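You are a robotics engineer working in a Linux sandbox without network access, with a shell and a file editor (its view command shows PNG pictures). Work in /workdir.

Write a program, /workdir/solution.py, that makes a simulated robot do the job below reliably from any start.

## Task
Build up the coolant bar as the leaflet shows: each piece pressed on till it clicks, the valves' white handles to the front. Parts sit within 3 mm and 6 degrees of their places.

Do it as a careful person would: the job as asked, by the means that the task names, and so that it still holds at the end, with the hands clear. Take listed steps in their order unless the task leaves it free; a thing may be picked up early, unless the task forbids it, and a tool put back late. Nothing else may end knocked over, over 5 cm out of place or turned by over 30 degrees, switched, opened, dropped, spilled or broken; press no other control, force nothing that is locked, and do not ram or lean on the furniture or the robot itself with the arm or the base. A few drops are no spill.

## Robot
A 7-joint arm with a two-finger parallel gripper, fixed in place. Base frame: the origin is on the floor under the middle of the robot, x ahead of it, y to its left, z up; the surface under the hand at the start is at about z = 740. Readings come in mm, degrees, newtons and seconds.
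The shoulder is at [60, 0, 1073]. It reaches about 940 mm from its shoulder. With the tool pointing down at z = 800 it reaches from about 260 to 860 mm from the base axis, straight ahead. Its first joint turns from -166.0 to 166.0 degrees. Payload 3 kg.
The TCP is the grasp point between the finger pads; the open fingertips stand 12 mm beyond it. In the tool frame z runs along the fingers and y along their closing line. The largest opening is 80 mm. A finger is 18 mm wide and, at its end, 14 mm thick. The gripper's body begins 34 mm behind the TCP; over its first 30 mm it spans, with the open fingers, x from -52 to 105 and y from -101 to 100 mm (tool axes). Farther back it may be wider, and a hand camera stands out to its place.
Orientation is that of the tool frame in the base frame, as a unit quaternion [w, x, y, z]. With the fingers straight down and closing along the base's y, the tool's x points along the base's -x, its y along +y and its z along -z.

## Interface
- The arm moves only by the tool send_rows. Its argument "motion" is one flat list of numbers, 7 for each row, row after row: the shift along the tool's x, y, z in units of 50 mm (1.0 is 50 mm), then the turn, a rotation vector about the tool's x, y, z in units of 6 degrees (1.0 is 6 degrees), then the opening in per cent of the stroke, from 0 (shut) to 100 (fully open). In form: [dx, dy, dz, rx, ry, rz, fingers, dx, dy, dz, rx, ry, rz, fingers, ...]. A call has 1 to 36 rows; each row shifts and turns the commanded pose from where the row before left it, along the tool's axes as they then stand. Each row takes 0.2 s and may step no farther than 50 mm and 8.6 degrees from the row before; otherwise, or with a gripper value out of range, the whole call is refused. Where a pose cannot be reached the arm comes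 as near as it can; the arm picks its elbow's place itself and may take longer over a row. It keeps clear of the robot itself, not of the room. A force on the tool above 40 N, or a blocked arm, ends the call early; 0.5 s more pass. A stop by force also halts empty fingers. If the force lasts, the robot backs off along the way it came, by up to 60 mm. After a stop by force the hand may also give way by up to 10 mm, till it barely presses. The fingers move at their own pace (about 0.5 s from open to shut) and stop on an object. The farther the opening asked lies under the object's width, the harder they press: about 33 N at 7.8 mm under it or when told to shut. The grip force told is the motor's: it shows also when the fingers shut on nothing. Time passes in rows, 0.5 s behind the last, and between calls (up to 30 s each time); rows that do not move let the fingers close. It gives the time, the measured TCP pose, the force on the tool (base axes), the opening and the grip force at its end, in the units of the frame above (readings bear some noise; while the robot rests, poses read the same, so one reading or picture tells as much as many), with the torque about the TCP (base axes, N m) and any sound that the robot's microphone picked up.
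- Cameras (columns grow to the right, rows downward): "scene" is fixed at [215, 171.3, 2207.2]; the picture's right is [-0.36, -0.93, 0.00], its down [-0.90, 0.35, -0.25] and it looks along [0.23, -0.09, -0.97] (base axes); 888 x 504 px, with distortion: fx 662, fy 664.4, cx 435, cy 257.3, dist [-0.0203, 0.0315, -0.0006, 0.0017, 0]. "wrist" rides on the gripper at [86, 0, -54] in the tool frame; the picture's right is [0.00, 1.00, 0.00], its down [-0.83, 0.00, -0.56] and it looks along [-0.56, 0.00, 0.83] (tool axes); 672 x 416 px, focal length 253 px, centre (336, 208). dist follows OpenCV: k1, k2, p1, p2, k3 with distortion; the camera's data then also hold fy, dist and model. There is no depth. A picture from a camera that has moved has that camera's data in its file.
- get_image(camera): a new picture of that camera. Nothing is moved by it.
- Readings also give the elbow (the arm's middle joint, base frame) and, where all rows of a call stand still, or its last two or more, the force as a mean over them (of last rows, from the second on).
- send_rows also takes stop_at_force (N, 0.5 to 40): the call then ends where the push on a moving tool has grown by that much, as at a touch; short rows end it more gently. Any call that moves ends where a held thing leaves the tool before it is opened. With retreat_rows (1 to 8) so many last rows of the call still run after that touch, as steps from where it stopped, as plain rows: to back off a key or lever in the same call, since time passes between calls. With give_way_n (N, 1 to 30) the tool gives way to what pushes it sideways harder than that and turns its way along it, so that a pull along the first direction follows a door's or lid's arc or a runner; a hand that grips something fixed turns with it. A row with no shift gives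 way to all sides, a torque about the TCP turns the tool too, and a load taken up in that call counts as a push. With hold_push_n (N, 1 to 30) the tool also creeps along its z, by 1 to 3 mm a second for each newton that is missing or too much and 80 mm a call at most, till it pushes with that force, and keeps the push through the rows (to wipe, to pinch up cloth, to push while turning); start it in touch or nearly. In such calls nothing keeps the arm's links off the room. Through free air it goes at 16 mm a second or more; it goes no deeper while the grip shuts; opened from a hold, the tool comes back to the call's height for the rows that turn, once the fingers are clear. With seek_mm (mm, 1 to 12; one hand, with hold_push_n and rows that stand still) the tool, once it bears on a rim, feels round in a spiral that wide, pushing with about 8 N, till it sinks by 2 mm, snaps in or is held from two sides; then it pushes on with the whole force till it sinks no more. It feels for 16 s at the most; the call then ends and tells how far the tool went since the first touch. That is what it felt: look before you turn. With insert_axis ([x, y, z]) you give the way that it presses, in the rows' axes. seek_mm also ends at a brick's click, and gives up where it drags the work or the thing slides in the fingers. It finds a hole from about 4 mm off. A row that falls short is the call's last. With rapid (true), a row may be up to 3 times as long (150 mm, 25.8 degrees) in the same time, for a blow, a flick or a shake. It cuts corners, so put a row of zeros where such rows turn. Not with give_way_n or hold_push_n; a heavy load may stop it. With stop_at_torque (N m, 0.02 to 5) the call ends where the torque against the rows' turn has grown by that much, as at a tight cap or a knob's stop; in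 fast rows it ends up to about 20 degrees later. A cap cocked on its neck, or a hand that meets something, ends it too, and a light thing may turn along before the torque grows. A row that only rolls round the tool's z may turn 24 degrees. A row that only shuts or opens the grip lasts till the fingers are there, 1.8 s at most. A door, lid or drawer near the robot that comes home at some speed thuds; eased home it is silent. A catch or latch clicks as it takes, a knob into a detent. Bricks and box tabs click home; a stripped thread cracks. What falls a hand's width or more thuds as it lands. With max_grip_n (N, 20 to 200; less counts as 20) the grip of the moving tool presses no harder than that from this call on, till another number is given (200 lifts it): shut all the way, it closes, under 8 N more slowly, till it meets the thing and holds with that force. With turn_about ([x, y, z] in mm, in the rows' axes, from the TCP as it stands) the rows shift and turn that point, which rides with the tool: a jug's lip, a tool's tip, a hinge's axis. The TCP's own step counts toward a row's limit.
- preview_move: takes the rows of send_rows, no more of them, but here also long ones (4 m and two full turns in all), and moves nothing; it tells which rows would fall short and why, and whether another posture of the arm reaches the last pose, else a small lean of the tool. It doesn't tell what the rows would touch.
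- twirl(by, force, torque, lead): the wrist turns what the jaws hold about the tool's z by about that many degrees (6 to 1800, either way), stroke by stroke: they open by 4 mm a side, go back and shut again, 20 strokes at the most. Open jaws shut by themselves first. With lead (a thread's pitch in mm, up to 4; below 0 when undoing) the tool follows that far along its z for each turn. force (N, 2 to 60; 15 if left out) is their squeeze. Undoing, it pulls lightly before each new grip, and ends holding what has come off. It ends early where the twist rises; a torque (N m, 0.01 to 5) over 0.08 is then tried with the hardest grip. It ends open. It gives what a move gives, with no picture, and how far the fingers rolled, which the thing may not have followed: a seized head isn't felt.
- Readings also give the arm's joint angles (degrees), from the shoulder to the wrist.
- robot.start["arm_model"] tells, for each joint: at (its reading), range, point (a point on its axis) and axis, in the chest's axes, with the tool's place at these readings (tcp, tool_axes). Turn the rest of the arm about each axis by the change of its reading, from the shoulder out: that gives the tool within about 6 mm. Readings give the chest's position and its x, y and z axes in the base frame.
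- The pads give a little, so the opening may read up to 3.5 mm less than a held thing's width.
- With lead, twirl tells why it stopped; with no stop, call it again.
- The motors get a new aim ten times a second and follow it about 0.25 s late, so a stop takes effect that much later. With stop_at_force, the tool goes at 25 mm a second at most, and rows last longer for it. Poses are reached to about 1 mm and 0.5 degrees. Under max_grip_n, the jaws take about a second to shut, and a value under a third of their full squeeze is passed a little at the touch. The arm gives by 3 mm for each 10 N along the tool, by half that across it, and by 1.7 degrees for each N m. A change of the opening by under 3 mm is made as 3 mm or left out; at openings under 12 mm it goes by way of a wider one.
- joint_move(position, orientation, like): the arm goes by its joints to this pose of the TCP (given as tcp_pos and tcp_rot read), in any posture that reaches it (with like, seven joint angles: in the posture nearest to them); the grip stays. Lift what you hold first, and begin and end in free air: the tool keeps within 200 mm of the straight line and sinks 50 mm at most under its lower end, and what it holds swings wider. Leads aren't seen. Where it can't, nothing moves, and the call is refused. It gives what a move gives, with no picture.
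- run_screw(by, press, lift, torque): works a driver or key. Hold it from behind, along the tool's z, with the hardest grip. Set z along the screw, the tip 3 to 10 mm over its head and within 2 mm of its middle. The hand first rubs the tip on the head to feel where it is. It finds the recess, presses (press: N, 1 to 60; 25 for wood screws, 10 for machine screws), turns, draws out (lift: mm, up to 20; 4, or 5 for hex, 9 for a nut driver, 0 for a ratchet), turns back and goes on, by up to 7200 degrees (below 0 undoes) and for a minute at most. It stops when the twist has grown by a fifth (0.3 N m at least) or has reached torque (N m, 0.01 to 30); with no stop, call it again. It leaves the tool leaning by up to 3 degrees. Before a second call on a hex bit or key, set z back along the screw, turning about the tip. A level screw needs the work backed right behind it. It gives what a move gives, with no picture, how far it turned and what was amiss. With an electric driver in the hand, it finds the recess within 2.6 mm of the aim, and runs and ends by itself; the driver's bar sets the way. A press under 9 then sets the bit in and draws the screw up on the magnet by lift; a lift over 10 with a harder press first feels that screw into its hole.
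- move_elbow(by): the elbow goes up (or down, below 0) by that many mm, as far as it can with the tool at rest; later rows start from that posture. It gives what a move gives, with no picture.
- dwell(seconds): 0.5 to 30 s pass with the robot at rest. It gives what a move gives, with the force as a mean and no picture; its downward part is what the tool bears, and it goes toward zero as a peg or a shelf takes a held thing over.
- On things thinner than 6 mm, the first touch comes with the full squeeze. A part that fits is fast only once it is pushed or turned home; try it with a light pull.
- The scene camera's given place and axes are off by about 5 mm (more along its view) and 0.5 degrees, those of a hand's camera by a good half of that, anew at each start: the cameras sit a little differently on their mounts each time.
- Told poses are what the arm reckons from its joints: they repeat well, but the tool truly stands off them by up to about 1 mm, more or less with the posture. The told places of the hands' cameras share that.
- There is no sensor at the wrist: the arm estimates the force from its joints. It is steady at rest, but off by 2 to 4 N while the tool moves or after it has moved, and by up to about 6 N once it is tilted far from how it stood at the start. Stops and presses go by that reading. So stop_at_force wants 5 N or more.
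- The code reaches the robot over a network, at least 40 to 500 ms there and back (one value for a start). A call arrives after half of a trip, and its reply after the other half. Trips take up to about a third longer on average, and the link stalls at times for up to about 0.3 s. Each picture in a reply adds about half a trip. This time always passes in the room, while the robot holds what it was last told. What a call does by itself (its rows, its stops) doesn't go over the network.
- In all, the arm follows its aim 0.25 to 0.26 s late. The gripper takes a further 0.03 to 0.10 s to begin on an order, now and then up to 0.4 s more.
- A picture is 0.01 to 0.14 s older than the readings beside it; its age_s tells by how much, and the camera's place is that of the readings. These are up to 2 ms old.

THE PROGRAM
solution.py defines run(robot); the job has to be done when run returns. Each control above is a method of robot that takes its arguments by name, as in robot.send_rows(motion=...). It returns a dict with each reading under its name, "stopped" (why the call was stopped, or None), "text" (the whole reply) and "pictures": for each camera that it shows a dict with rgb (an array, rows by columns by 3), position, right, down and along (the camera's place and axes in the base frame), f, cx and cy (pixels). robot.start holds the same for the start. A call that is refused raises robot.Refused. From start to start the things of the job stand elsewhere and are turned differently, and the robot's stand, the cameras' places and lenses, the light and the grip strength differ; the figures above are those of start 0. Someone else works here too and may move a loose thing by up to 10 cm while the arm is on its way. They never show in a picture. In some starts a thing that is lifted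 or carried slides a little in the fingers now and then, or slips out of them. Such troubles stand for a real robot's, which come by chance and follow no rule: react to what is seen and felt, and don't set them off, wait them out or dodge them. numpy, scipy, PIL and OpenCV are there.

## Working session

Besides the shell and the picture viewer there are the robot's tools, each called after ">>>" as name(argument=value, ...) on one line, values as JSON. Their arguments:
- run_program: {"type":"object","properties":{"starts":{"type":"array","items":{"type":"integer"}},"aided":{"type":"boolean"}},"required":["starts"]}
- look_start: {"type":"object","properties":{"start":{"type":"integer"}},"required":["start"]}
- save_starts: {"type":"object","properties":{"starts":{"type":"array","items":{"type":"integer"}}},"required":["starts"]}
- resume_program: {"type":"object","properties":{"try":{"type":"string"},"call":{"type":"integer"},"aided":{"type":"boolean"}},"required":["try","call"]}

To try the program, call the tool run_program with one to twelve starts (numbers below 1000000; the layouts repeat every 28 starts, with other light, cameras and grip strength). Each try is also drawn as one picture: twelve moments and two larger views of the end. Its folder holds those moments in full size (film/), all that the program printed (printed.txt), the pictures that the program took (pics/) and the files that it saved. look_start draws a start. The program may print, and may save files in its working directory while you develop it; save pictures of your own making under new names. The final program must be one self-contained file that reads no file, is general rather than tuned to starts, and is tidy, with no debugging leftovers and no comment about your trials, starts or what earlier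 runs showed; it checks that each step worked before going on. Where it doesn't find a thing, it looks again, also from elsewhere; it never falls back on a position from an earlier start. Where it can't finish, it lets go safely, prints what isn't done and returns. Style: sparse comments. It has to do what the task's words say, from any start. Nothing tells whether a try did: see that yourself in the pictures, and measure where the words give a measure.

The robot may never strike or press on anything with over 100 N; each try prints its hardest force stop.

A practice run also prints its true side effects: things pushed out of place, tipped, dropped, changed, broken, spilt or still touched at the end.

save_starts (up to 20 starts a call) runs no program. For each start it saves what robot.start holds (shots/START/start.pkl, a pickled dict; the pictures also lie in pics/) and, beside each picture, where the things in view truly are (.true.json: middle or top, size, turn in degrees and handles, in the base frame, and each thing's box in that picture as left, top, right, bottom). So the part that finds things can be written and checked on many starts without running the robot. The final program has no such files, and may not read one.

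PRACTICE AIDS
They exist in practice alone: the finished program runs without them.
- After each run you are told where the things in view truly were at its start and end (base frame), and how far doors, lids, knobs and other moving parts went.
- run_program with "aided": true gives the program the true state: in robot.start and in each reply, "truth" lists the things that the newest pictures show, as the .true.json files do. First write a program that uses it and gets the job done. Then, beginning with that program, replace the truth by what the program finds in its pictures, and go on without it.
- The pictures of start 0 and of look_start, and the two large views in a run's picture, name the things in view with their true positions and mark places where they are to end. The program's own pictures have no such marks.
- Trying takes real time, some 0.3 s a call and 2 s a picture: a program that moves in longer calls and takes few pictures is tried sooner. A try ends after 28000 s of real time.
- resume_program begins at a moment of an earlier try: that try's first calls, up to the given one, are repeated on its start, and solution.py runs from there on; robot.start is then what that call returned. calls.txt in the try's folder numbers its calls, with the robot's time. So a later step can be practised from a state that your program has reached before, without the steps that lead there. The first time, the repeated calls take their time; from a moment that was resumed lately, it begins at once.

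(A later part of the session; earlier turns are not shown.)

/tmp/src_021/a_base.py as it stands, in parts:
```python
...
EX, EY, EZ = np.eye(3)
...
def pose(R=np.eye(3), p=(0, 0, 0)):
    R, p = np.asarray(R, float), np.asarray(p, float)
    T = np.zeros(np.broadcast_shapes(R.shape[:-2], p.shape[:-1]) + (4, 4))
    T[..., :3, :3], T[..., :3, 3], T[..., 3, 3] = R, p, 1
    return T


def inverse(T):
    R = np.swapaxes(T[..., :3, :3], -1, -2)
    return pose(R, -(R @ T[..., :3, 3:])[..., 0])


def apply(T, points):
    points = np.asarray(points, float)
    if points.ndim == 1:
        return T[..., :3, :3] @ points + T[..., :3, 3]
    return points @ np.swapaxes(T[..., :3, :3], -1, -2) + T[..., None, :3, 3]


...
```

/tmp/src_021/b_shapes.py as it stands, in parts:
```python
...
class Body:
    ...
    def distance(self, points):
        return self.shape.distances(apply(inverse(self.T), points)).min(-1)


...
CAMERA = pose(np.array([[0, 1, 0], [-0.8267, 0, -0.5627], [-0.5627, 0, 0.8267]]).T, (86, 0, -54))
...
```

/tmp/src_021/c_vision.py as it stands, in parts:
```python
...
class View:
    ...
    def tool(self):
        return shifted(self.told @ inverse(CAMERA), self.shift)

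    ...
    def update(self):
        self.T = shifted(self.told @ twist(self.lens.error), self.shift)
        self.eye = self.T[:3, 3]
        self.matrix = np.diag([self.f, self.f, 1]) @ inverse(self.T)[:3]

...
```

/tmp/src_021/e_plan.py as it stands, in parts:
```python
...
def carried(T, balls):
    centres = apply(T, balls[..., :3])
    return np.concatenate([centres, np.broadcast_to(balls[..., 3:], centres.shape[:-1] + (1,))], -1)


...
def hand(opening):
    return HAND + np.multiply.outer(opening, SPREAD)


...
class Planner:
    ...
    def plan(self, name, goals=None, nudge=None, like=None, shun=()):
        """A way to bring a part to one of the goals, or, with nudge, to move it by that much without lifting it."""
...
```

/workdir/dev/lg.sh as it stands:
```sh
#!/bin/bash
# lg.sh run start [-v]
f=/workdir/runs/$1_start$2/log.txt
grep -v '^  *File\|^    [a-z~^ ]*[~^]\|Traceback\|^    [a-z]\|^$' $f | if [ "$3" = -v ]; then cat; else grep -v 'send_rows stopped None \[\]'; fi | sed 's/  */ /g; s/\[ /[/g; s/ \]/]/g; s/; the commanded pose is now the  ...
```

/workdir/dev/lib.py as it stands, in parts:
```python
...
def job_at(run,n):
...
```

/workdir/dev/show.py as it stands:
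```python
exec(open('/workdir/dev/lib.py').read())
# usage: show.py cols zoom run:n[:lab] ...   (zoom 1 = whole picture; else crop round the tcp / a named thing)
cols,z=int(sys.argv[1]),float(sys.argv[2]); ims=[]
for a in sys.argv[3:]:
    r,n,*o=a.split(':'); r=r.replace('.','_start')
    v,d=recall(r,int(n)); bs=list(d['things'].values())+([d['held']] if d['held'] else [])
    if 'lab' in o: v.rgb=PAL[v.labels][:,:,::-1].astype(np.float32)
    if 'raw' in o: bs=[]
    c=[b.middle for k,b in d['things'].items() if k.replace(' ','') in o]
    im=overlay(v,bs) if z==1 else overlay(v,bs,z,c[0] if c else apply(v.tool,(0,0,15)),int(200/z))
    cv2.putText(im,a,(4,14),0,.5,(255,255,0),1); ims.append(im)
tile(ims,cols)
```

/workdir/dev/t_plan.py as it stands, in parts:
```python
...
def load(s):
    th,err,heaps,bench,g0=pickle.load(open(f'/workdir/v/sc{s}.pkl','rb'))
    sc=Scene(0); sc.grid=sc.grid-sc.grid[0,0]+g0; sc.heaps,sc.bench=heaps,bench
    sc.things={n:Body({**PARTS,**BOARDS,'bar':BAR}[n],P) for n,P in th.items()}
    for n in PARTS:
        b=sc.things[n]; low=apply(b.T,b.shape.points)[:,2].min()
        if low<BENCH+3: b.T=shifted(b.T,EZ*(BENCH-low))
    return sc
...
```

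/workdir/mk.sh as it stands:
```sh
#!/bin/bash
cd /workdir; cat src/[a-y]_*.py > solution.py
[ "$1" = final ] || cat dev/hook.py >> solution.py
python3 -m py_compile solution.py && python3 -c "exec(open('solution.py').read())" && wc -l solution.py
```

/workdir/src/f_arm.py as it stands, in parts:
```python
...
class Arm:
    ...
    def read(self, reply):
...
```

```bash
cd /workdir; sed -n '524,533p' runs/022_start38/calls.txt | cut -c1-200; cat > /tmp/t.py <<'E'
import pickle
for n in (82,83,84,85,86,87,88,89,98,99):
    d=pickle.load(open(f'/workdir/runs/022_start38/v{n:03d}.pkl','rb')); t=d['truth'].get('rose nozzle'); print(n,t and (t['centre'],t['tilt']))
for n in (12,13,14,15,16,17,18,19,20,21):
    d=pickle.load(open(f'/workdir/runs/022_start59/v{n:03d}.pkl','rb')); t=d['truth'].get('yellow valve'); print(n,t and (t['centre'],t['tilt'],t['yaw']))
E
python3 /tmp/t.py; dev/lg.sh 022 38 | grep -A6 'c595' | cut -c1-150 | tail -5; OMP_NUM_THREADS=1 python3 dev/show.py 2 1 022.38:83 022.38:99 022.59:13 022.59:21
```

```text
524 833.1 s send_rows
525 833.2 s get_image
526 836.9 s send_rows
527 838.2 s send_rows
528 839.8 s send_rows
529 841.3 s send_rows
530 842.8 s send_rows
531 844.3 s send_rows
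532 846.0 s send_rows
533 847.3 s send_rows
82 ([626.0, 166.0, 759.0], 0)
83 ([626.0, 166.0, 759.0], 0)
84 ([571.0, 193.0, 759.0], 0)
85 ([571.0, 193.0, 759.0], 0)
86 ([571.0, 193.0, 759.0], 0)
87 ([571.0, 193.0, 759.0], 0)
88 ([571.0, 193.0, 759.0], 0)
89 ([571.0, 193.0, 759.0], 0)
98 ([571.0, 193.0, 759.0], 0)
99 ([571.0, 193.0, 759.0], 0)
12 ([444.0, 632.0, 750.0], 93, 156.0)
13 ([444.0, 632.0, 750.0], 93, 156.0)
14 ([444.0, 632.0, 750.0], 93, 156.0)
15 ([444.0, 632.0, 750.0], 93, 156.0)
16 ([444.0, 632.0, 750.0], 93, 156.0)
17 ([444.0, 632.0, 750.0], 93, 156.0)
18 ([444.0, 632.0, 750.0], 93, 156.0)
19 ([444.0, 632.0, 750.0], 93, 156.0)
20 ([444.0, 632.0, 750.0], 93, 156.0)
21 ([444.0, 632.0, 750.0], 93, 156.0)
 959 c603 plan -> rose c-1.2(0.3,0.5) lean0 z36 w33/44 tilt0 4s
 970 c609 close_on -> w 32.5 F [0.5 0.7 0.4]
 973 c610 mount 
 979 c615 in_hand -> v100 sh0.99 moved [-0.1 0.1 0.2] [-0.4 -0.7 0.] err [-0. 0.1 -0.8] tilt 0.6/1
 985 c617 in_hand -> v101 sh0.93 moved [0. -0.1 -0.1] [-0.1 0.6 0.] err [-0.1 0.1 -0.2] tilt 0.4/1
```

View /workdir/v/m.png

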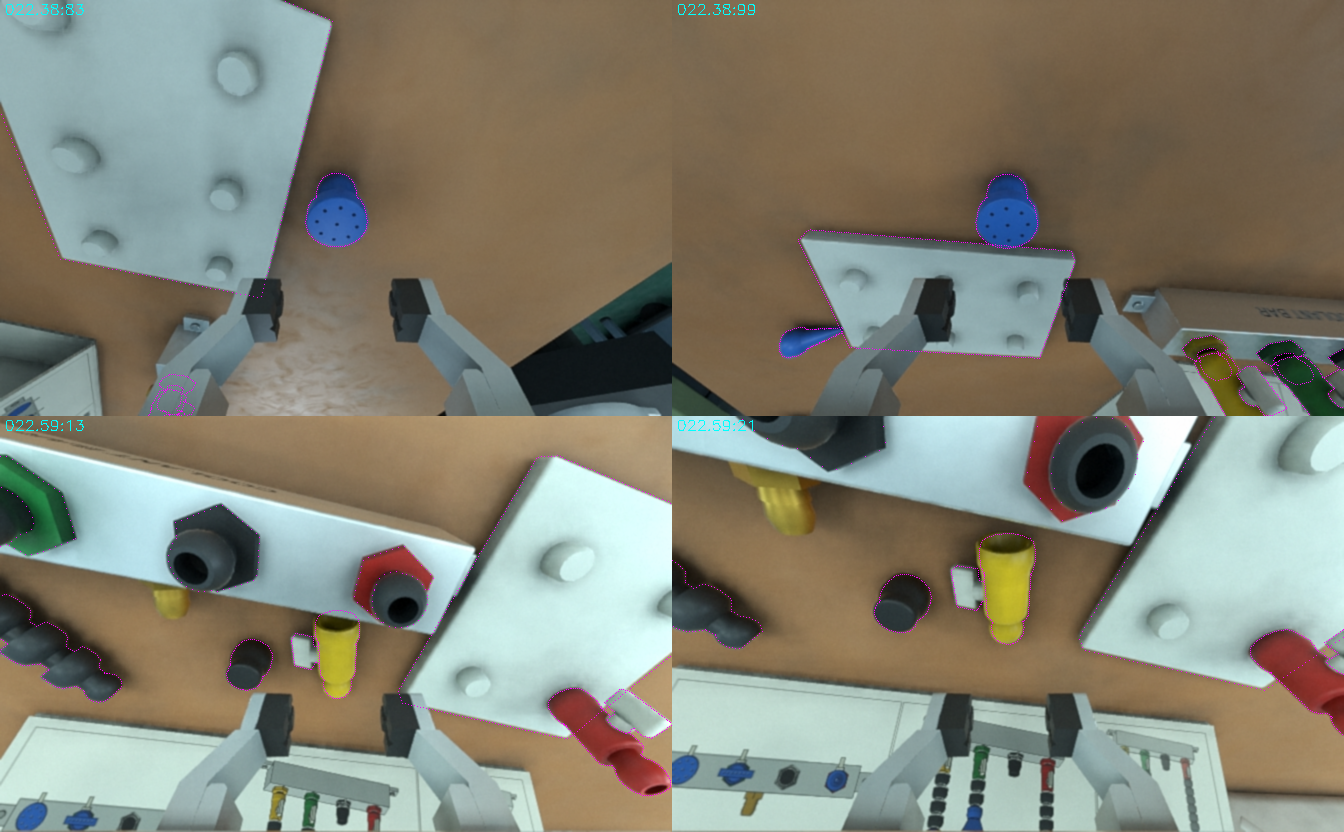

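```bash
cd /workdir; cat > /tmp/t.py <<'E'
exec(open('/workdir/dev/lib.py').read())
j,v,d=job_at('022_start59',13)
T=pose(v.tool[:3,:3],(427.1,618.4,762.0)); H=hand(35.9); B=carried(T[None],H)[0]
print(v.tool[:3,3],v.tool[:3,2]*100)
for n,b in j.things.items():
    g=b.distance(B[:,:3])-B[:,3]; i=g.argmin()
    if g[i]<25: print(n,'%.1f'%g[i],H[i],B[i])
bar=j.things['bar'].T
for x in (-97.5,-32.5): 
    p=apply(bar,(x,0,62.3)); print('ball top in tool',apply(inverse(T),p),'in camera',apply(inverse(T@CAMERA),p))
print(apply(j.things['yellow valve'].T,7*EZ))
E
OMP_NUM_THREADS=1 python3 /tmp/t.py; sed -n '50,56p' runs/022_start59/calls.txt; grep -l "fingers met" runs/0*/printed.txt
```

```text
[428.4 621.  815.4] [ -3.3  -4.5 -99.8]
bar 6.4 [  9.9  41.  -16.    0. ] [387.8 632.9 778.7   0. ]
cap 15.1 [ -9.3 -37.   -8.    0. ] [463.5 606.6 769.3   0. ]
yellow valve 0.7 [ -9.  -17.9  12.5   0. ] [446.6 615.7 749.    0. ]
ball top in tool [ 42.4  21.7 -38. ] in camera [21.7 27.  37.8]
ball top in tool [ 56.1 -41.8 -37.4] in camera [-41.8  15.4  30.5]
[426.3 618.5 753.4]
50 119.2 s get_image
51 122.9 s send_rows
52 124.1 s send_rows
53 125.0 s send_rows
54 126.9 s send_rows
55 130.4 s send_rows
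56 132.1 s send_rows
runs/013_start6/printed.txt
runs/014_start3/printed.txt
runs/014_start5/printed.txt
runs/019_start16/printed.txt
runs/020_start29/printed.txt
runs/022_start59/printed.txt
```

```bash
cd /workdir; ./mk.sh; du -sh runs; df -h . | tail -1
```

```text
2220 solution.py
6.2G	runs
/dev/vda        252G  7.8G   74G  10% /
```

>>> run_program(starts=[61,62,63,64,65,66,67,68,69,70,71,72], aided=true)

```text
start 61: the program ran to its end; ended at 1506 s after 881 calls; force stops 0; side effects: none; picture: runs/023_start61/film.png
truly, at the start (base frame, mm): blanking cap middle [484.0, 364.0, 752.0], turned -123.0 degrees; red valve middle [359.0, 680.0, 761.0], turned 111.0 degrees; green valve middle [285.0, 484.0, 750.0], turned -146.0 degrees; yellow valve middle [476.0, 590.0, 750.0], turned 159.0 degrees; long jointed pipe middle [789.0, 179.0, 823.0], turned -56.0 degrees; short jointed pipe middle [698.0, 310.0, 753.0], turned -175.0 degrees; medium jointed pipe middle [770.0, 9.0, 753.0], turned 179.0 degrees; jet nozzle middle [858.0, 272.0, 749.0], turned 38.0 degrees; fan nozzle middle [787.0, 305.0, 750.0], turned -52.0 degrees; rose nozzle middle [520.0, 227.0, 759.0], turned -151.0 degrees; valve board middle [324.0, 625.0, 751.0], turned -44.0 degrees
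truly, at the end (base frame, mm): blanking cap middle [504.0, 408.0, 803.0], turned -144.0 degrees; red valve middle [452.0, 449.0, 819.0], turned -44.0 degrees; green valve middle [544.0, 357.0, 820.0], turned -45.0 degrees; yellow valve middle [590.0, 311.0, 819.0], turned -44.0 degrees; long jointed pipe middle [458.0, 454.0, 906.0], turned 82.0 degrees; short jointed pipe middle [550.0, 363.0, 864.0], turned -88.0 degrees; medium jointed pipe middle [596.0, 316.0, 885.0], turned -89.0 degrees; jet nozzle middle [458.0, 454.0, 989.0], turned -46.0 degrees; fan nozzle middle [550.0, 363.0, 902.0], turned 135.0 degrees; rose nozzle middle [596.0, 316.0, 940.0], turned -90.0 degrees
The coolant bar is built.
t 1505.6 mounted 10

start 62: the program ran to its end; ended at 1330 s after 848 calls; force stops 0; side effects: none; picture: runs/023_start62/film.png
truly, at the start (base frame, mm): blanking cap middle [607.0, -397.0, 752.0], turned 163.0 degrees; red valve middle [629.0, -306.0, 765.0], turned 103.0 degrees; green valve middle [474.0, -183.0, 750.0], turned 149.0 degrees; yellow valve middle [566.0, -355.0, 781.0], turned -137.0 degrees; long jointed pipe middle [170.0, -634.0, 823.0], turned -133.0 degrees; short jointed pipe middle [50.0, -552.0, 753.0], turned 149.0 degrees; medium jointed pipe middle [329.0, -361.0, 753.0], turned 114.0 degrees; jet nozzle middle [224.0, -522.0, 749.0], turned 132.0 degrees; fan nozzle middle [397.0, -518.0, 750.0], turned -88.0 degrees; rose nozzle middle [279.0, -586.0, 759.0], turned -124.0 degrees; valve board middle [583.0, -307.0, 751.0], turned -149.0 degrees
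truly, at the end (base frame, mm): blanking cap middle [408.0, -433.0, 803.0], turned -11.0 degrees; red valve middle [449.0, -381.0, 819.0], turned -137.0 degrees; green valve middle [357.0, -473.0, 820.0], turned -137.0 degrees; yellow valve middle [311.0, -519.0, 819.0], turned -138.0 degrees; long jointed pipe middle [455.0, -388.0, 906.0], turned -120.0 degrees; short jointed pipe middle [363.0, -479.0, 864.0], turned -77.0 degrees; medium jointed pipe middle [316.0, -525.0, 885.0], turned -166.0 degrees; jet nozzle middle [455.0, -388.0, 990.0], turned -150.0 degrees; fan nozzle middle [363.0, -479.0, 902.0], turned 46.0 degrees; rose nozzle middle [316.0, -525.0, 940.0], turned 159.0 degrees; pipe board middle [141.0, -606.0, 751.0], turned -133.0 degrees; valve board middle [583.0, -307.0, 751.0], turned -149.0 degrees
The coolant bar is built.
t 1330.0 mounted 10

start 63: the program ran to its end; ended at 1307 s after 875 calls; force stops 0; side effects: none; picture: runs/023_start63/film.png
truly, at the start (base frame, mm): blanking cap middle [367.0, 725.0, 752.0], turned 81.0 degrees; red valve middle [88.0, 791.0, 781.0], turned -22.0 degrees; green valve middle [127.0, 689.0, 781.0], turned -34.0 degrees; yellow valve middle [160.0, 762.0, 781.0], turned -10.0 degrees; long jointed pipe middle [702.0, 412.0, 823.0], turned -47.0 degrees; short jointed pipe middle [734.0, 263.0, 753.0], turned -55.0 degrees; medium jointed pipe middle [542.0, 529.0, 753.0], turned 108.0 degrees; jet nozzle middle [632.0, 570.0, 749.0], turned 26.0 degrees; fan nozzle middle [503.0, 297.0, 750.0], turned -76.0 degrees; rose nozzle middle [812.0, 354.0, 755.0], turned 64.0 degrees; valve board middle [111.0, 747.0, 751.0], turned -22.0 degrees
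truly, at the end (base frame, mm): blanking cap middle [362.0, 620.0, 803.0], turned -89.0 degrees; red valve middle [311.0, 661.0, 819.0], turned -45.0 degrees; green valve middle [403.0, 569.0, 819.0], turned -43.0 degrees; yellow valve middle [449.0, 523.0, 819.0], turned -44.0 degrees; long jointed pipe middle [317.0, 667.0, 906.0], turned 64.0 degrees; short jointed pipe middle [408.0, 574.0, 863.0], turned -28.0 degrees; medium jointed pipe middle [455.0, 528.0, 885.0], turned -33.0 degrees; jet nozzle middle [316.0, 667.0, 989.0], turned -15.0 degrees; fan nozzle middle [409.0, 574.0, 901.0], turned -45.0 degrees; rose nozzle middle [455.0, 528.0, 940.0], turned -170.0 degrees
Trying again: a move was stopped: the held thing left the tool; the commanded pose is now the measured one.
Trying again: a move was stopped: the held thing left the tool; the commanded pose is now the measured one.
The coolant bar is built.
t 1306.5 mounted 10

start 64: the program ran to its end; ended at 1392 s after 903 calls; force stops 0; side effects: none; picture: runs/023_start64/film.png
truly, at the start (base frame, mm): blanking cap middle [325.0, 803.0, 752.0], turned -67.0 degrees; red valve middle [374.0, 743.0, 764.0], turned 35.0 degrees; green valve middle [283.0, 551.0, 750.0], turned -38.0 degrees; yellow valve middle [376.0, 691.0, 781.0], turned -52.0 degrees; long jointed pipe middle [848.0, 292.0, 823.0], turned -44.0 degrees; short jointed pipe middle [805.0, 257.0, 765.0], turned -167.0 degrees; medium jointed pipe middle [593.0, 274.0, 753.0], turned -39.0 degrees; jet nozzle middle [612.0, 444.0, 749.0], turned 122.0 degrees; fan nozzle middle [491.0, 369.0, 750.0], turned -153.0 degrees; rose nozzle middle [787.0, 153.0, 756.0], turned -50.0 degrees
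truly, at the end (base frame, mm): blanking cap middle [504.0, 479.0, 803.0], turned 150.0 degrees; red valve middle [452.0, 519.0, 819.0], turned -45.0 degrees; green valve middle [544.0, 427.0, 819.0], turned -42.0 degrees; yellow valve middle [590.0, 381.0, 819.0], turned -43.0 degrees; long jointed pipe middle [457.0, 525.0, 906.0], turned 53.0 degrees; short jointed pipe middle [549.0, 433.0, 863.0], turned -109.0 degrees; medium jointed pipe middle [596.0, 387.0, 885.0], turned -59.0 degrees; jet nozzle middle [456.0, 525.0, 990.0], turned -60.0 degrees; fan nozzle middle [549.0, 433.0, 902.0], turned 135.0 degrees; rose nozzle middle [596.0, 387.0, 940.0], turned 150.0 degrees
The coolant bar is built.
t 1391.4 mounted 10

start 65: the program ran to its end; ended at 1134 s after 752 calls; force stops 0; side effects: none; picture: runs/023_start65/film.png
truly, at the start (base frame, mm): blanking cap middle [880.0, 311.0, 752.0], turned 122.0 degrees; red valve middle [694.0, 162.0, 781.0], turned -127.0 degrees; green valve middle [563.0, 154.0, 761.0], turned -86.0 degrees; yellow valve middle [635.0, 103.0, 765.0], turned 163.0 degrees; long jointed pipe middle [759.0, -341.0, 823.0], turned -87.0 degrees; short jointed pipe middle [797.0, -485.0, 753.0], turned 14.0 degrees; medium jointed pipe middle [692.0, -203.0, 753.0], turned -119.0 degrees; jet nozzle middle [838.0, -240.0, 749.0], turned -62.0 degrees; fan nozzle middle [803.0, -119.0, 750.0], turned 88.0 degrees; rose nozzle middle [561.0, -439.0, 759.0], turned -80.0 degrees
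truly, at the end (base frame, mm): blanking cap middle [745.0, -17.0, 803.0], turned 87.0 degrees; red valve middle [737.0, 47.0, 819.0], turned -88.0 degrees; green valve middle [737.0, -82.0, 820.0], turned -92.0 degrees; yellow valve middle [737.0, -147.0, 819.0], turned -91.0 degrees; long jointed pipe middle [745.0, 47.0, 906.0], turned -78.0 degrees; short jointed pipe middle [746.0, -83.0, 864.0], turned -108.0 degrees; medium jointed pipe middle [745.0, -148.0, 885.0], turned -48.0 degrees; jet nozzle middle [745.0, 47.0, 990.0], turned -142.0 degrees; fan nozzle middle [746.0, -83.0, 902.0], turned 89.0 degrees; rose nozzle middle [745.0, -148.0, 940.0], turned 19.0 degrees; valve board middle [645.0, 151.0, 751.0], turned -127.0 degrees
The coolant bar is built.
t 1133.7 mounted 10

start 66: the program ran to its end; ended at 1361 s after 899 calls; force stops 0; side effects: none; picture: runs/023_start66/film.png
truly, at the start (base frame, mm): blanking cap middle [215.0, 786.0, 752.0], turned -96.0 degrees; red valve middle [215.0, 632.0, 765.0], turned -117.0 degrees; green valve middle [227.0, 526.0, 781.0], turned -54.0 degrees; yellow valve middle [283.0, 583.0, 781.0], turned -30.0 degrees; long jointed pipe middle [718.0, 279.0, 823.0], turned -45.0 degrees; short jointed pipe middle [539.0, 272.0, 753.0], turned -51.0 degrees; medium jointed pipe middle [561.0, 312.0, 757.0], turned -150.0 degrees; jet nozzle middle [827.0, 201.0, 749.0], turned -154.0 degrees; fan nozzle middle [772.0, 151.0, 750.0], turned -155.0 degrees; rose nozzle middle [626.0, 166.0, 759.0], turned 99.0 degrees; pipe board middle [689.0, 251.0, 751.0], turned -45.0 degrees
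truly, at the end (base frame, mm): blanking cap middle [433.0, 479.0, 803.0], turned 149.0 degrees; red valve middle [382.0, 519.0, 819.0], turned -44.0 degrees; green valve middle [474.0, 427.0, 820.0], turned -43.0 degrees; yellow valve middle [519.0, 381.0, 819.0], turned -44.0 degrees; long jointed pipe middle [387.0, 525.0, 906.0], turned -76.0 degrees; short jointed pipe middle [479.0, 433.0, 864.0], turned -42.0 degrees; medium jointed pipe middle [525.0, 387.0, 885.0], turned -86.0 degrees; jet nozzle middle [387.0, 525.0, 990.0], turned -14.0 degrees; fan nozzle middle [479.0, 433.0, 902.0], turned 135.0 degrees; rose nozzle middle [525.0, 386.0, 941.0], turned 160.0 degrees; valve board middle [232.0, 586.0, 751.0], turned -42.0 degrees
Trying again: a move was stopped: the held thing left the tool; the commanded pose is now the measured one.
The coolant bar is built.
t 1360.9 mounted 10

start 67: the program ran to its end; ended at 1142 s after 759 calls; force stops 0; side effects: none; picture: runs/023_start67/film.png
truly, at the start (base frame, mm): blanking cap middle [329.0, 588.0, 752.0], turned 149.0 degrees; red valve middle [349.0, 806.0, 781.0], turned -64.0 degrees; green valve middle [267.0, 697.0, 757.0], turned -116.0 degrees; yellow valve middle [384.0, 737.0, 781.0], turned -52.0 degrees; long jointed pipe middle [725.0, 288.0, 823.0], turned -47.0 degrees; short jointed pipe middle [629.0, 186.0, 753.0], turned 96.0 degrees; medium jointed pipe middle [552.0, 582.0, 753.0], turned -35.0 degrees; jet nozzle middle [630.0, 366.0, 754.0], turned 44.0 degrees; fan nozzle middle [851.0, 237.0, 750.0], turned -138.0 degrees; rose nozzle middle [771.0, 103.0, 759.0], turned 16.0 degrees
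truly, at the end (base frame, mm): blanking cap middle [504.0, 550.0, 803.0], turned 27.0 degrees; red valve middle [452.0, 590.0, 819.0], turned -46.0 degrees; green valve middle [544.0, 498.0, 819.0], turned -44.0 degrees; yellow valve middle [590.0, 452.0, 819.0], turned -44.0 degrees; long jointed pipe middle [458.0, 595.0, 906.0], turned -15.0 degrees; short jointed pipe middle [550.0, 503.0, 863.0], turned -165.0 degrees; medium jointed pipe middle [596.0, 458.0, 885.0], turned -110.0 degrees; jet nozzle middle [457.0, 596.0, 990.0], turned -104.0 degrees; fan nozzle middle [550.0, 503.0, 901.0], turned 133.0 degrees; rose nozzle middle [596.0, 458.0, 941.0], turned 136.0 degrees
The coolant bar is built.
t 1141.9 mounted 10

start 68: the program ran to its end; ended at 1506 s after 990 calls; force stops 0; side effects: none; picture: runs/023_start68/film.png
truly, at the start (base frame, mm): blanking cap middle [441.0, 540.0, 752.0], turned 63.0 degrees; red valve middle [307.0, 671.0, 761.0], turned 151.0 degrees; green valve middle [202.0, 574.0, 750.0], turned 163.0 degrees; yellow valve middle [347.0, 581.0, 781.0], turned -65.0 degrees; long jointed pipe middle [871.0, 252.0, 823.0], turned -42.0 degrees; short jointed pipe middle [630.0, 185.0, 753.0], turned -164.0 degrees; medium jointed pipe middle [803.0, 256.0, 765.0], turned 90.0 degrees; jet nozzle middle [553.0, 494.0, 749.0], turned 91.0 degrees; fan nozzle middle [436.0, 395.0, 750.0], turned 130.0 degrees; rose nozzle middle [607.0, 232.0, 759.0], turned 155.0 degrees
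truly, at the end (base frame, mm): blanking cap middle [539.0, 444.0, 803.0], turned -27.0 degrees; red valve middle [488.0, 484.0, 819.0], turned -44.0 degrees; green valve middle [579.0, 392.0, 819.0], turned -46.0 degrees; yellow valve middle [626.0, 346.0, 819.0], turned -43.0 degrees; long jointed pipe middle [493.0, 489.0, 906.0], turned -31.0 degrees; short jointed pipe middle [585.0, 397.0, 863.0], turned -78.0 degrees; medium jointed pipe middle [632.0, 351.0, 885.0], turned -79.0 degrees; jet nozzle middle [493.0, 489.0, 990.0], turned -60.0 degrees; fan nozzle middle [585.0, 396.0, 901.0], turned 135.0 degrees; rose nozzle middle [632.0, 351.0, 940.0], turned -80.0 degrees
Trying again: a move was stopped: stopped in row 6: the held thing left the tool; the commanded pose is now the measured one.
Trying again: the green valve can't be set down as it is held.
Trying again: a move was stopped: stopped in row 6: the held thing left the tool; the commanded pose is now the measured one.
The coolant bar is built.
t 1505.9 mounted 10

start 69: the program ran to its end; ended at 1184 s after 823 calls; force stops 0; side effects: none; picture: runs/023_start69/film.png
truly, at the start (base frame, mm): blanking cap middle [661.0, 329.0, 752.0], turned -112.0 degrees; red valve middle [701.0, 499.0, 765.0], turned -130.0 degrees; green valve middle [483.0, 499.0, 750.0], turned 114.0 degrees; yellow valve middle [689.0, 440.0, 781.0], turned -89.0 degrees; long jointed pipe middle [739.0, -79.0, 823.0], turned -85.0 degrees; short jointed pipe middle [500.0, -55.0, 753.0], turned -99.0 degrees; medium jointed pipe middle [818.0, -169.0, 753.0], turned 36.0 degrees; jet nozzle middle [578.0, -191.0, 749.0], turned -100.0 degrees; fan nozzle middle [525.0, 228.0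, 750.0], turned 97.0 degrees; rose nozzle middle [601.0, -17.0, 759.0], turned -4.0 degrees; valve board middle [665.0, 485.0, 751.0], turned -101.0 degrees
truly, at the end (base frame, mm): blanking cap middle [595.0, 283.0, 803.0], turned 100.0 degrees; red valve middle [587.0, 347.0, 819.0], turned -88.0 degrees; green valve middle [587.0, 218.0, 820.0], turned -91.0 degrees; yellow valve middle [587.0, 153.0, 819.0], turned -92.0 degrees; long jointed pipe middle [595.0, 348.0, 906.0], turned 56.0 degrees; short jointed pipe middle [595.0, 218.0, 864.0], turned -78.0 degrees; medium jointed pipe middle [595.0, 152.0, 885.0], turned -114.0 degrees; jet nozzle middle [595.0, 348.0, 990.0], turned 67.0 degrees; fan nozzle middle [595.0, 218.0, 902.0], turned -89.0 degrees; rose nozzle middle [595.0, 152.0, 940.0], turned 143.0 degrees
Trying again: a move was stopped: stopped in row 6: the held thing left the tool; the commanded pose is now the measured one.
The coolant bar is built.
t 1183.4 mounted 10

start 70: the program ran to its end; ended at 1310 s after 728 calls; force stops 0; side effects: none; picture: runs/023_start70/film.png
truly, at the start (base frame, mm): blanking cap middle [401.0, 570.0, 764.0], turned -16.0 degrees; red valve middle [328.0, 663.0, 781.0], turned -17.0 degrees; green valve middle [375.0, 514.0, 754.0], turned -31.0 degrees; yellow valve middle [403.0, 641.0, 781.0], turned -5.0 degrees; long jointed pipe middle [800.0, 229.0, 823.0], turned -19.0 degrees; short jointed pipe middle [751.0, 417.0, 753.0], turned -63.0 degrees; medium jointed pipe middle [625.0, 226.0, 753.0], turned -12.0 degrees; jet nozzle middle [622.0, 469.0, 749.0], turned 114.0 degrees; fan nozzle middle [665.0, 227.0, 752.0], turned 19.0 degrees; rose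 nozzle middle [545.0, 299.0, 759.0], turned 8.0 degrees; valve board middle [355.0, 622.0, 751.0], turned -17.0 degrees
truly, at the end (base frame, mm): blanking cap middle [539.0, 444.0, 803.0], turned -131.0 degrees; red valve middle [488.0, 484.0, 819.0], turned -44.0 degrees; green valve middle [579.0, 392.0, 819.0], turned -46.0 degrees; yellow valve middle [625.0, 346.0, 819.0], turned -47.0 degrees; long jointed pipe middle [493.0, 489.0, 906.0], turned -96.0 degrees; short jointed pipe middle [585.0, 397.0, 863.0], turned -134.0 degrees; medium jointed pipe middle [631.0, 351.0, 885.0], turned -87.0 degrees; jet nozzle middle [494.0, 489.0, 990.0], turned -76.0 degrees; fan nozzle middle [585.0, 397.0, 901.0], turned 136.0 degrees; rose nozzle middle [631.0, 351.0, 940.0], turned 90.0 degrees
Trying again: something has been moved.
The coolant bar is built.
t 1308.8 mounted 10

start 71: the program ran to its end; ended at 1233 s after 767 calls; force stops 0; side effects: none; picture: runs/023_start71/film.png
truly, at the start (base frame, mm): blanking cap middle [642.0, 29.0, 752.0], turned 71.0 degrees; red valve middle [681.0, 226.0, 781.0], turned -64.0 degrees; green valve middle [462.0, 116.0, 750.0], turned -179.0 degrees; yellow valve middle [701.0, 163.0, 765.0], turned -169.0 degrees; long jointed pipe middle [653.0, -426.0, 823.0], turned -91.0 degrees; short jointed pipe middle [566.0, -328.0, 765.0], turned -138.0 degrees; medium jointed pipe middle [652.0, -261.0, 753.0], turned 136.0 degrees; jet nozzle middle [534.0, -267.0, 749.0], turned 11.0 degrees; fan nozzle middle [493.0, -467.0, 750.0], turned -9.0 degrees; rose nozzle middle [730.0, -495.0, 759.0], turned 144.0 degrees; pipe board middle [613.0, -426.0, 751.0], turned -91.0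 degrees
truly, at the end (base frame, mm): blanking cap middle [595.0, -117.0, 803.0], turned -61.0 degrees; red valve middle [587.0, -52.0, 819.0], turned -91.0 degrees; green valve middle [587.0, -182.0, 819.0], turned -89.0 degrees; yellow valve middle [587.0, -247.0, 819.0], turned -90.0 degrees; long jointed pipe middle [594.0, -52.0, 906.0], turned 29.0 degrees; short jointed pipe middle [595.0, -182.0, 863.0], turned -145.0 degrees; medium jointed pipe middle [595.0, -247.0, 885.0], turned 94.0 degrees; jet nozzle middle [594.0, -52.0, 990.0], turned -64.0 degrees; fan nozzle middle [595.0, -182.0, 901.0], turned 92.0 degrees; rose nozzle middle [595.0, -247.0, 940.0], turned -67.0 degrees; pipe board middle [613.0, -426.0, 751.0], turned -91.0 degrees; leaflet middle [872.0, -234.0, 873.0], turned -95.0 degrees
Trying again: a move was stopped: the held thing left the tool; the commanded pose is now the measured one.
The coolant bar is built.
t 1232.5 mounted 10

start 72: the program ran to its end; ended at 1473 s after 966 calls; force stops 0; side effects: none; picture: runs/023_start72/film.png
truly, at the start (base frame, mm): blanking cap middle [228.0, 530.0, 752.0], turned 104.0 degrees; red valve middle [242.0, 721.0, 781.0], turned -11.0 degrees; green valve middle [301.0, 628.0, 781.0], turned -23.0 degrees; yellow valve middle [319.0, 706.0, 781.0], turned 1.0 degrees; long jointed pipe middle [731.0, 190.0, 823.0], turned -45.0 degrees; short jointed pipe middle [698.0, 107.0, 765.0], turned -155.0 degrees; medium jointed pipe middle [491.0, 357.0, 753.0], turned 119.0 degrees; jet nozzle middle [574.0, 280.0, 749.0], turned -96.0 degrees; fan nozzle middle [596.0, 502.0, 750.0], turned -143.0 degrees; rose nozzle middle [639.0, 314.0, 759.0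], turned -89.0 degrees; pipe board middle [702.0, 161.0, 751.0], turned -45.0 degrees
truly, at the end (base frame, mm): blanking cap middle [468.0, 444.0, 803.0], turned 100.0 degrees; red valve middle [417.0, 484.0, 819.0], turned -46.0 degrees; green valve middle [509.0, 392.0, 820.0], turned -45.0 degrees; yellow valve middle [555.0, 346.0, 820.0], turned -47.0 degrees; long jointed pipe middle [423.0, 489.0, 906.0], turned 20.0 degrees; short jointed pipe middle [515.0, 398.0, 863.0], turned -51.0 degrees; medium jointed pipe middle [561.0, 352.0, 885.0], turned -45.0 degrees; fan nozzle middle [515.0, 398.0, 902.0], turned 135.0 degrees; rose nozzle middle [561.0, 352.0, 941.0], turned 154.0 degrees
Trying again: a move was stopped: the held thing left the tool; the commanded pose is now the measured one.
Trying again: a move was stopped: the held thing left the tool; the commanded pose is now the measured one.
The coolant bar is built.
t 1472.3 mounted 10
```

```bash
cd /workdir; cat > dev/slips.py <<'E'
import glob,re,sys
for f in sorted(sum((glob.glob(f'/workdir/runs/{a}/log.txt') for a in sys.argv[1:]),[])):
    L=[re.sub(r'\s+',' ',l) for l in open(f)]; plan=w=''; k=0; out=[]
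    for l in L:
        if 'plan ->' in l: plan=l.split('->')[1]
        if 'close_on ->' in l: w=l.split('->')[1].split('F')[0]; t0=int(l.split()[0]); k+=1
        if 'left the tool' in l and ('joint_move' in l or 'send_rows' in l): out.append(f'  OUT grip{k} +{int(l.split()[0])-t0}s {plan[:48]} {w}')
        if 'in_hand ->' in l:
            m=re.search(r'moved \[([^\]]*)\] \[([^\]]*)\]',l); a,b=([float(x) for x in g.split()] for g in m.groups())
            if max(map(abs,a))>4 or max(map(abs,b))>8: out.append(f'  slid grip{k} {a} {b} {plan[:48]}')
    print(f.split('/')[-2],k,'grips'); print('\n'.join(out),end='\n'*bool(out))
E
python3 dev/slips.py '023*' '022*' | cut -c1-130; cat > dev/final.py <<'E'
import glob,pickle,sys,numpy as np
for r in sorted(glob.glob(f'/workdir/runs/{sys.argv[1]}')):
    T={}
    for f in sorted(glob.glob(r+'/v*.pkl'))[-8:]: T.update(pickle.load(open(f,'rb'))['truth'])
    print(r[-11:],{k.split()[0]:(int(t['centre'][2]),t['tilt']) for k,t in T.items() if any(s in k for s in('nozzle','pipe','valve','cap')) and 'board' not in k and (t['tilt']>1 or 'jet' in k)})
E
python3 dev/final.py '023*'
```

```text
022_start34 14 grips
022_start38 13 grips
022_start42 14 grips
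022_start45 12 grips
022_start57 16 grips
  OUT grip1 +4s  fan c2.1(0.4,1.2) lean-105 z5 w25/36 tilt1 1s   w 24.9 
  OUT grip13 +5s  rose c-0.9(0.4,0.7) lean0 z36 w33/44 tilt0 2s   w 32.8 
  slid grip15 [-3.6, 0.1, 4.2] [0.0, 54.7, 0.0]  jet c2.8(0.4,1.2) lean-68 z9 w25/36 tilt38 1s 
022_start58 14 grips
022_start59 17 grips
  slid grip10 [-2.3, 0.9, 19.7] [-1.6, -0.6, -0.0]  long pipe c-0.4(0.3,0.4) lean0 z117 w25/36 tilt
  OUT grip16 +6s  jet c4.5(1.6,1.7) lean-68 z9 w25/36 tilt38 3s   w 24.6 
022_start60 16 grips
023_start61 20 grips
023_start62 16 grips
023_start63 18 grips
  slid grip1 [-1.3, -0.0, 0.8] [-0.0, 25.5, -0.0]  jet c2.8(0.5,1.0) lean-120 z4 w25/36 tilt15 1s 
  OUT grip2 +4s  cap c1.5(0.9,0.6) lean7 z19 w25/36 tilt8 1s   w 24.8 
  OUT grip13 +4s  fan c6.4(1.4,3.7) lean-60 z11 w25/36 tilt44 1s   w 25.2 
023_start64 21 grips
023_start65 16 grips
023_start66 19 grips
  OUT grip7 +6s  medium pipe c2.9(0.3,0.9) lean-82 z29 w25/36 ti  w 24.4 
023_start67 14 grips
023_start68 17 grips
  OUT grip2 +2s  red valve c7.9(0.7,2.3) lean90 z50 w19/30 tilt3  w 17.4 
  slid grip5 [-3.3, -0.7, -4.7] [-0.2, 13.0, 0.3]  green valve c4.8(0.7,3.2) lean-53 z12 w25/36 ti
  OUT grip9 +2s  short pipe c3.8(1.3,0.9) lean-53 z53 w19/30 til  w 17.4 
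  slid grip15 [-2.1, 0.2, 0.5] [0.0, 10.8, -0.1]  jet c2.9(0.5,1.3) lean-60 z9 w25/36 tilt45 1s 
023_start69 17 grips
  OUT grip11 +2s  fan c7.6(0.7,2.5) lean-98 z5 w25/36 tilt10 0s   w 24.5 
023_start70 13 grips
023_start71 16 grips
  OUT grip4 +4s  green valve c3.5(0.3,0.9) lean-53 z55 w19/30 ti  w 17.2 
023_start72 18 grips
  OUT grip14 +10s  jet c5.3(0.6,1.6) lean-60 z11 w25/31 tilt45 2s   w 24.9 
  OUT grip16 +4s  jet c4.6(1.8,1.5) lean-68 z9 w25/36 tilt38 4s   w 24.6 
023_start61 {'jet': (989, 0)}
023_start62 {'jet': (990, 0)}
023_start63 {'jet': (989, 2)}
023_start64 {'jet': (990, 0)}
023_start65 {'jet': (990, 0)}
023_start66 {'jet': (990, 0)}
023_start67 {'jet': (990, 1)}
023_start68 {'jet': (990, 0)}
023_start69 {'jet': (990, 1)}
023_start70 {'jet': (990, 1)}
023_start71 {'jet': (990, 1)}
023_start72 {'jet': (990, 0)}
```

```bash
cd /workdir && ./mk.sh final && wc solution.py && awk 'length>120' solution.py | wc -l && grep -n -i -E "hook|debug|truth|pickle|open\(|trial|start [0-9]" solution.py | head -20; python3 -m pyflakes solution.py 2>&1 | head
```

```text
2139 solution.py
  2139  12862 104758 solution.py
0
python3.13: No module named pyflakes
```

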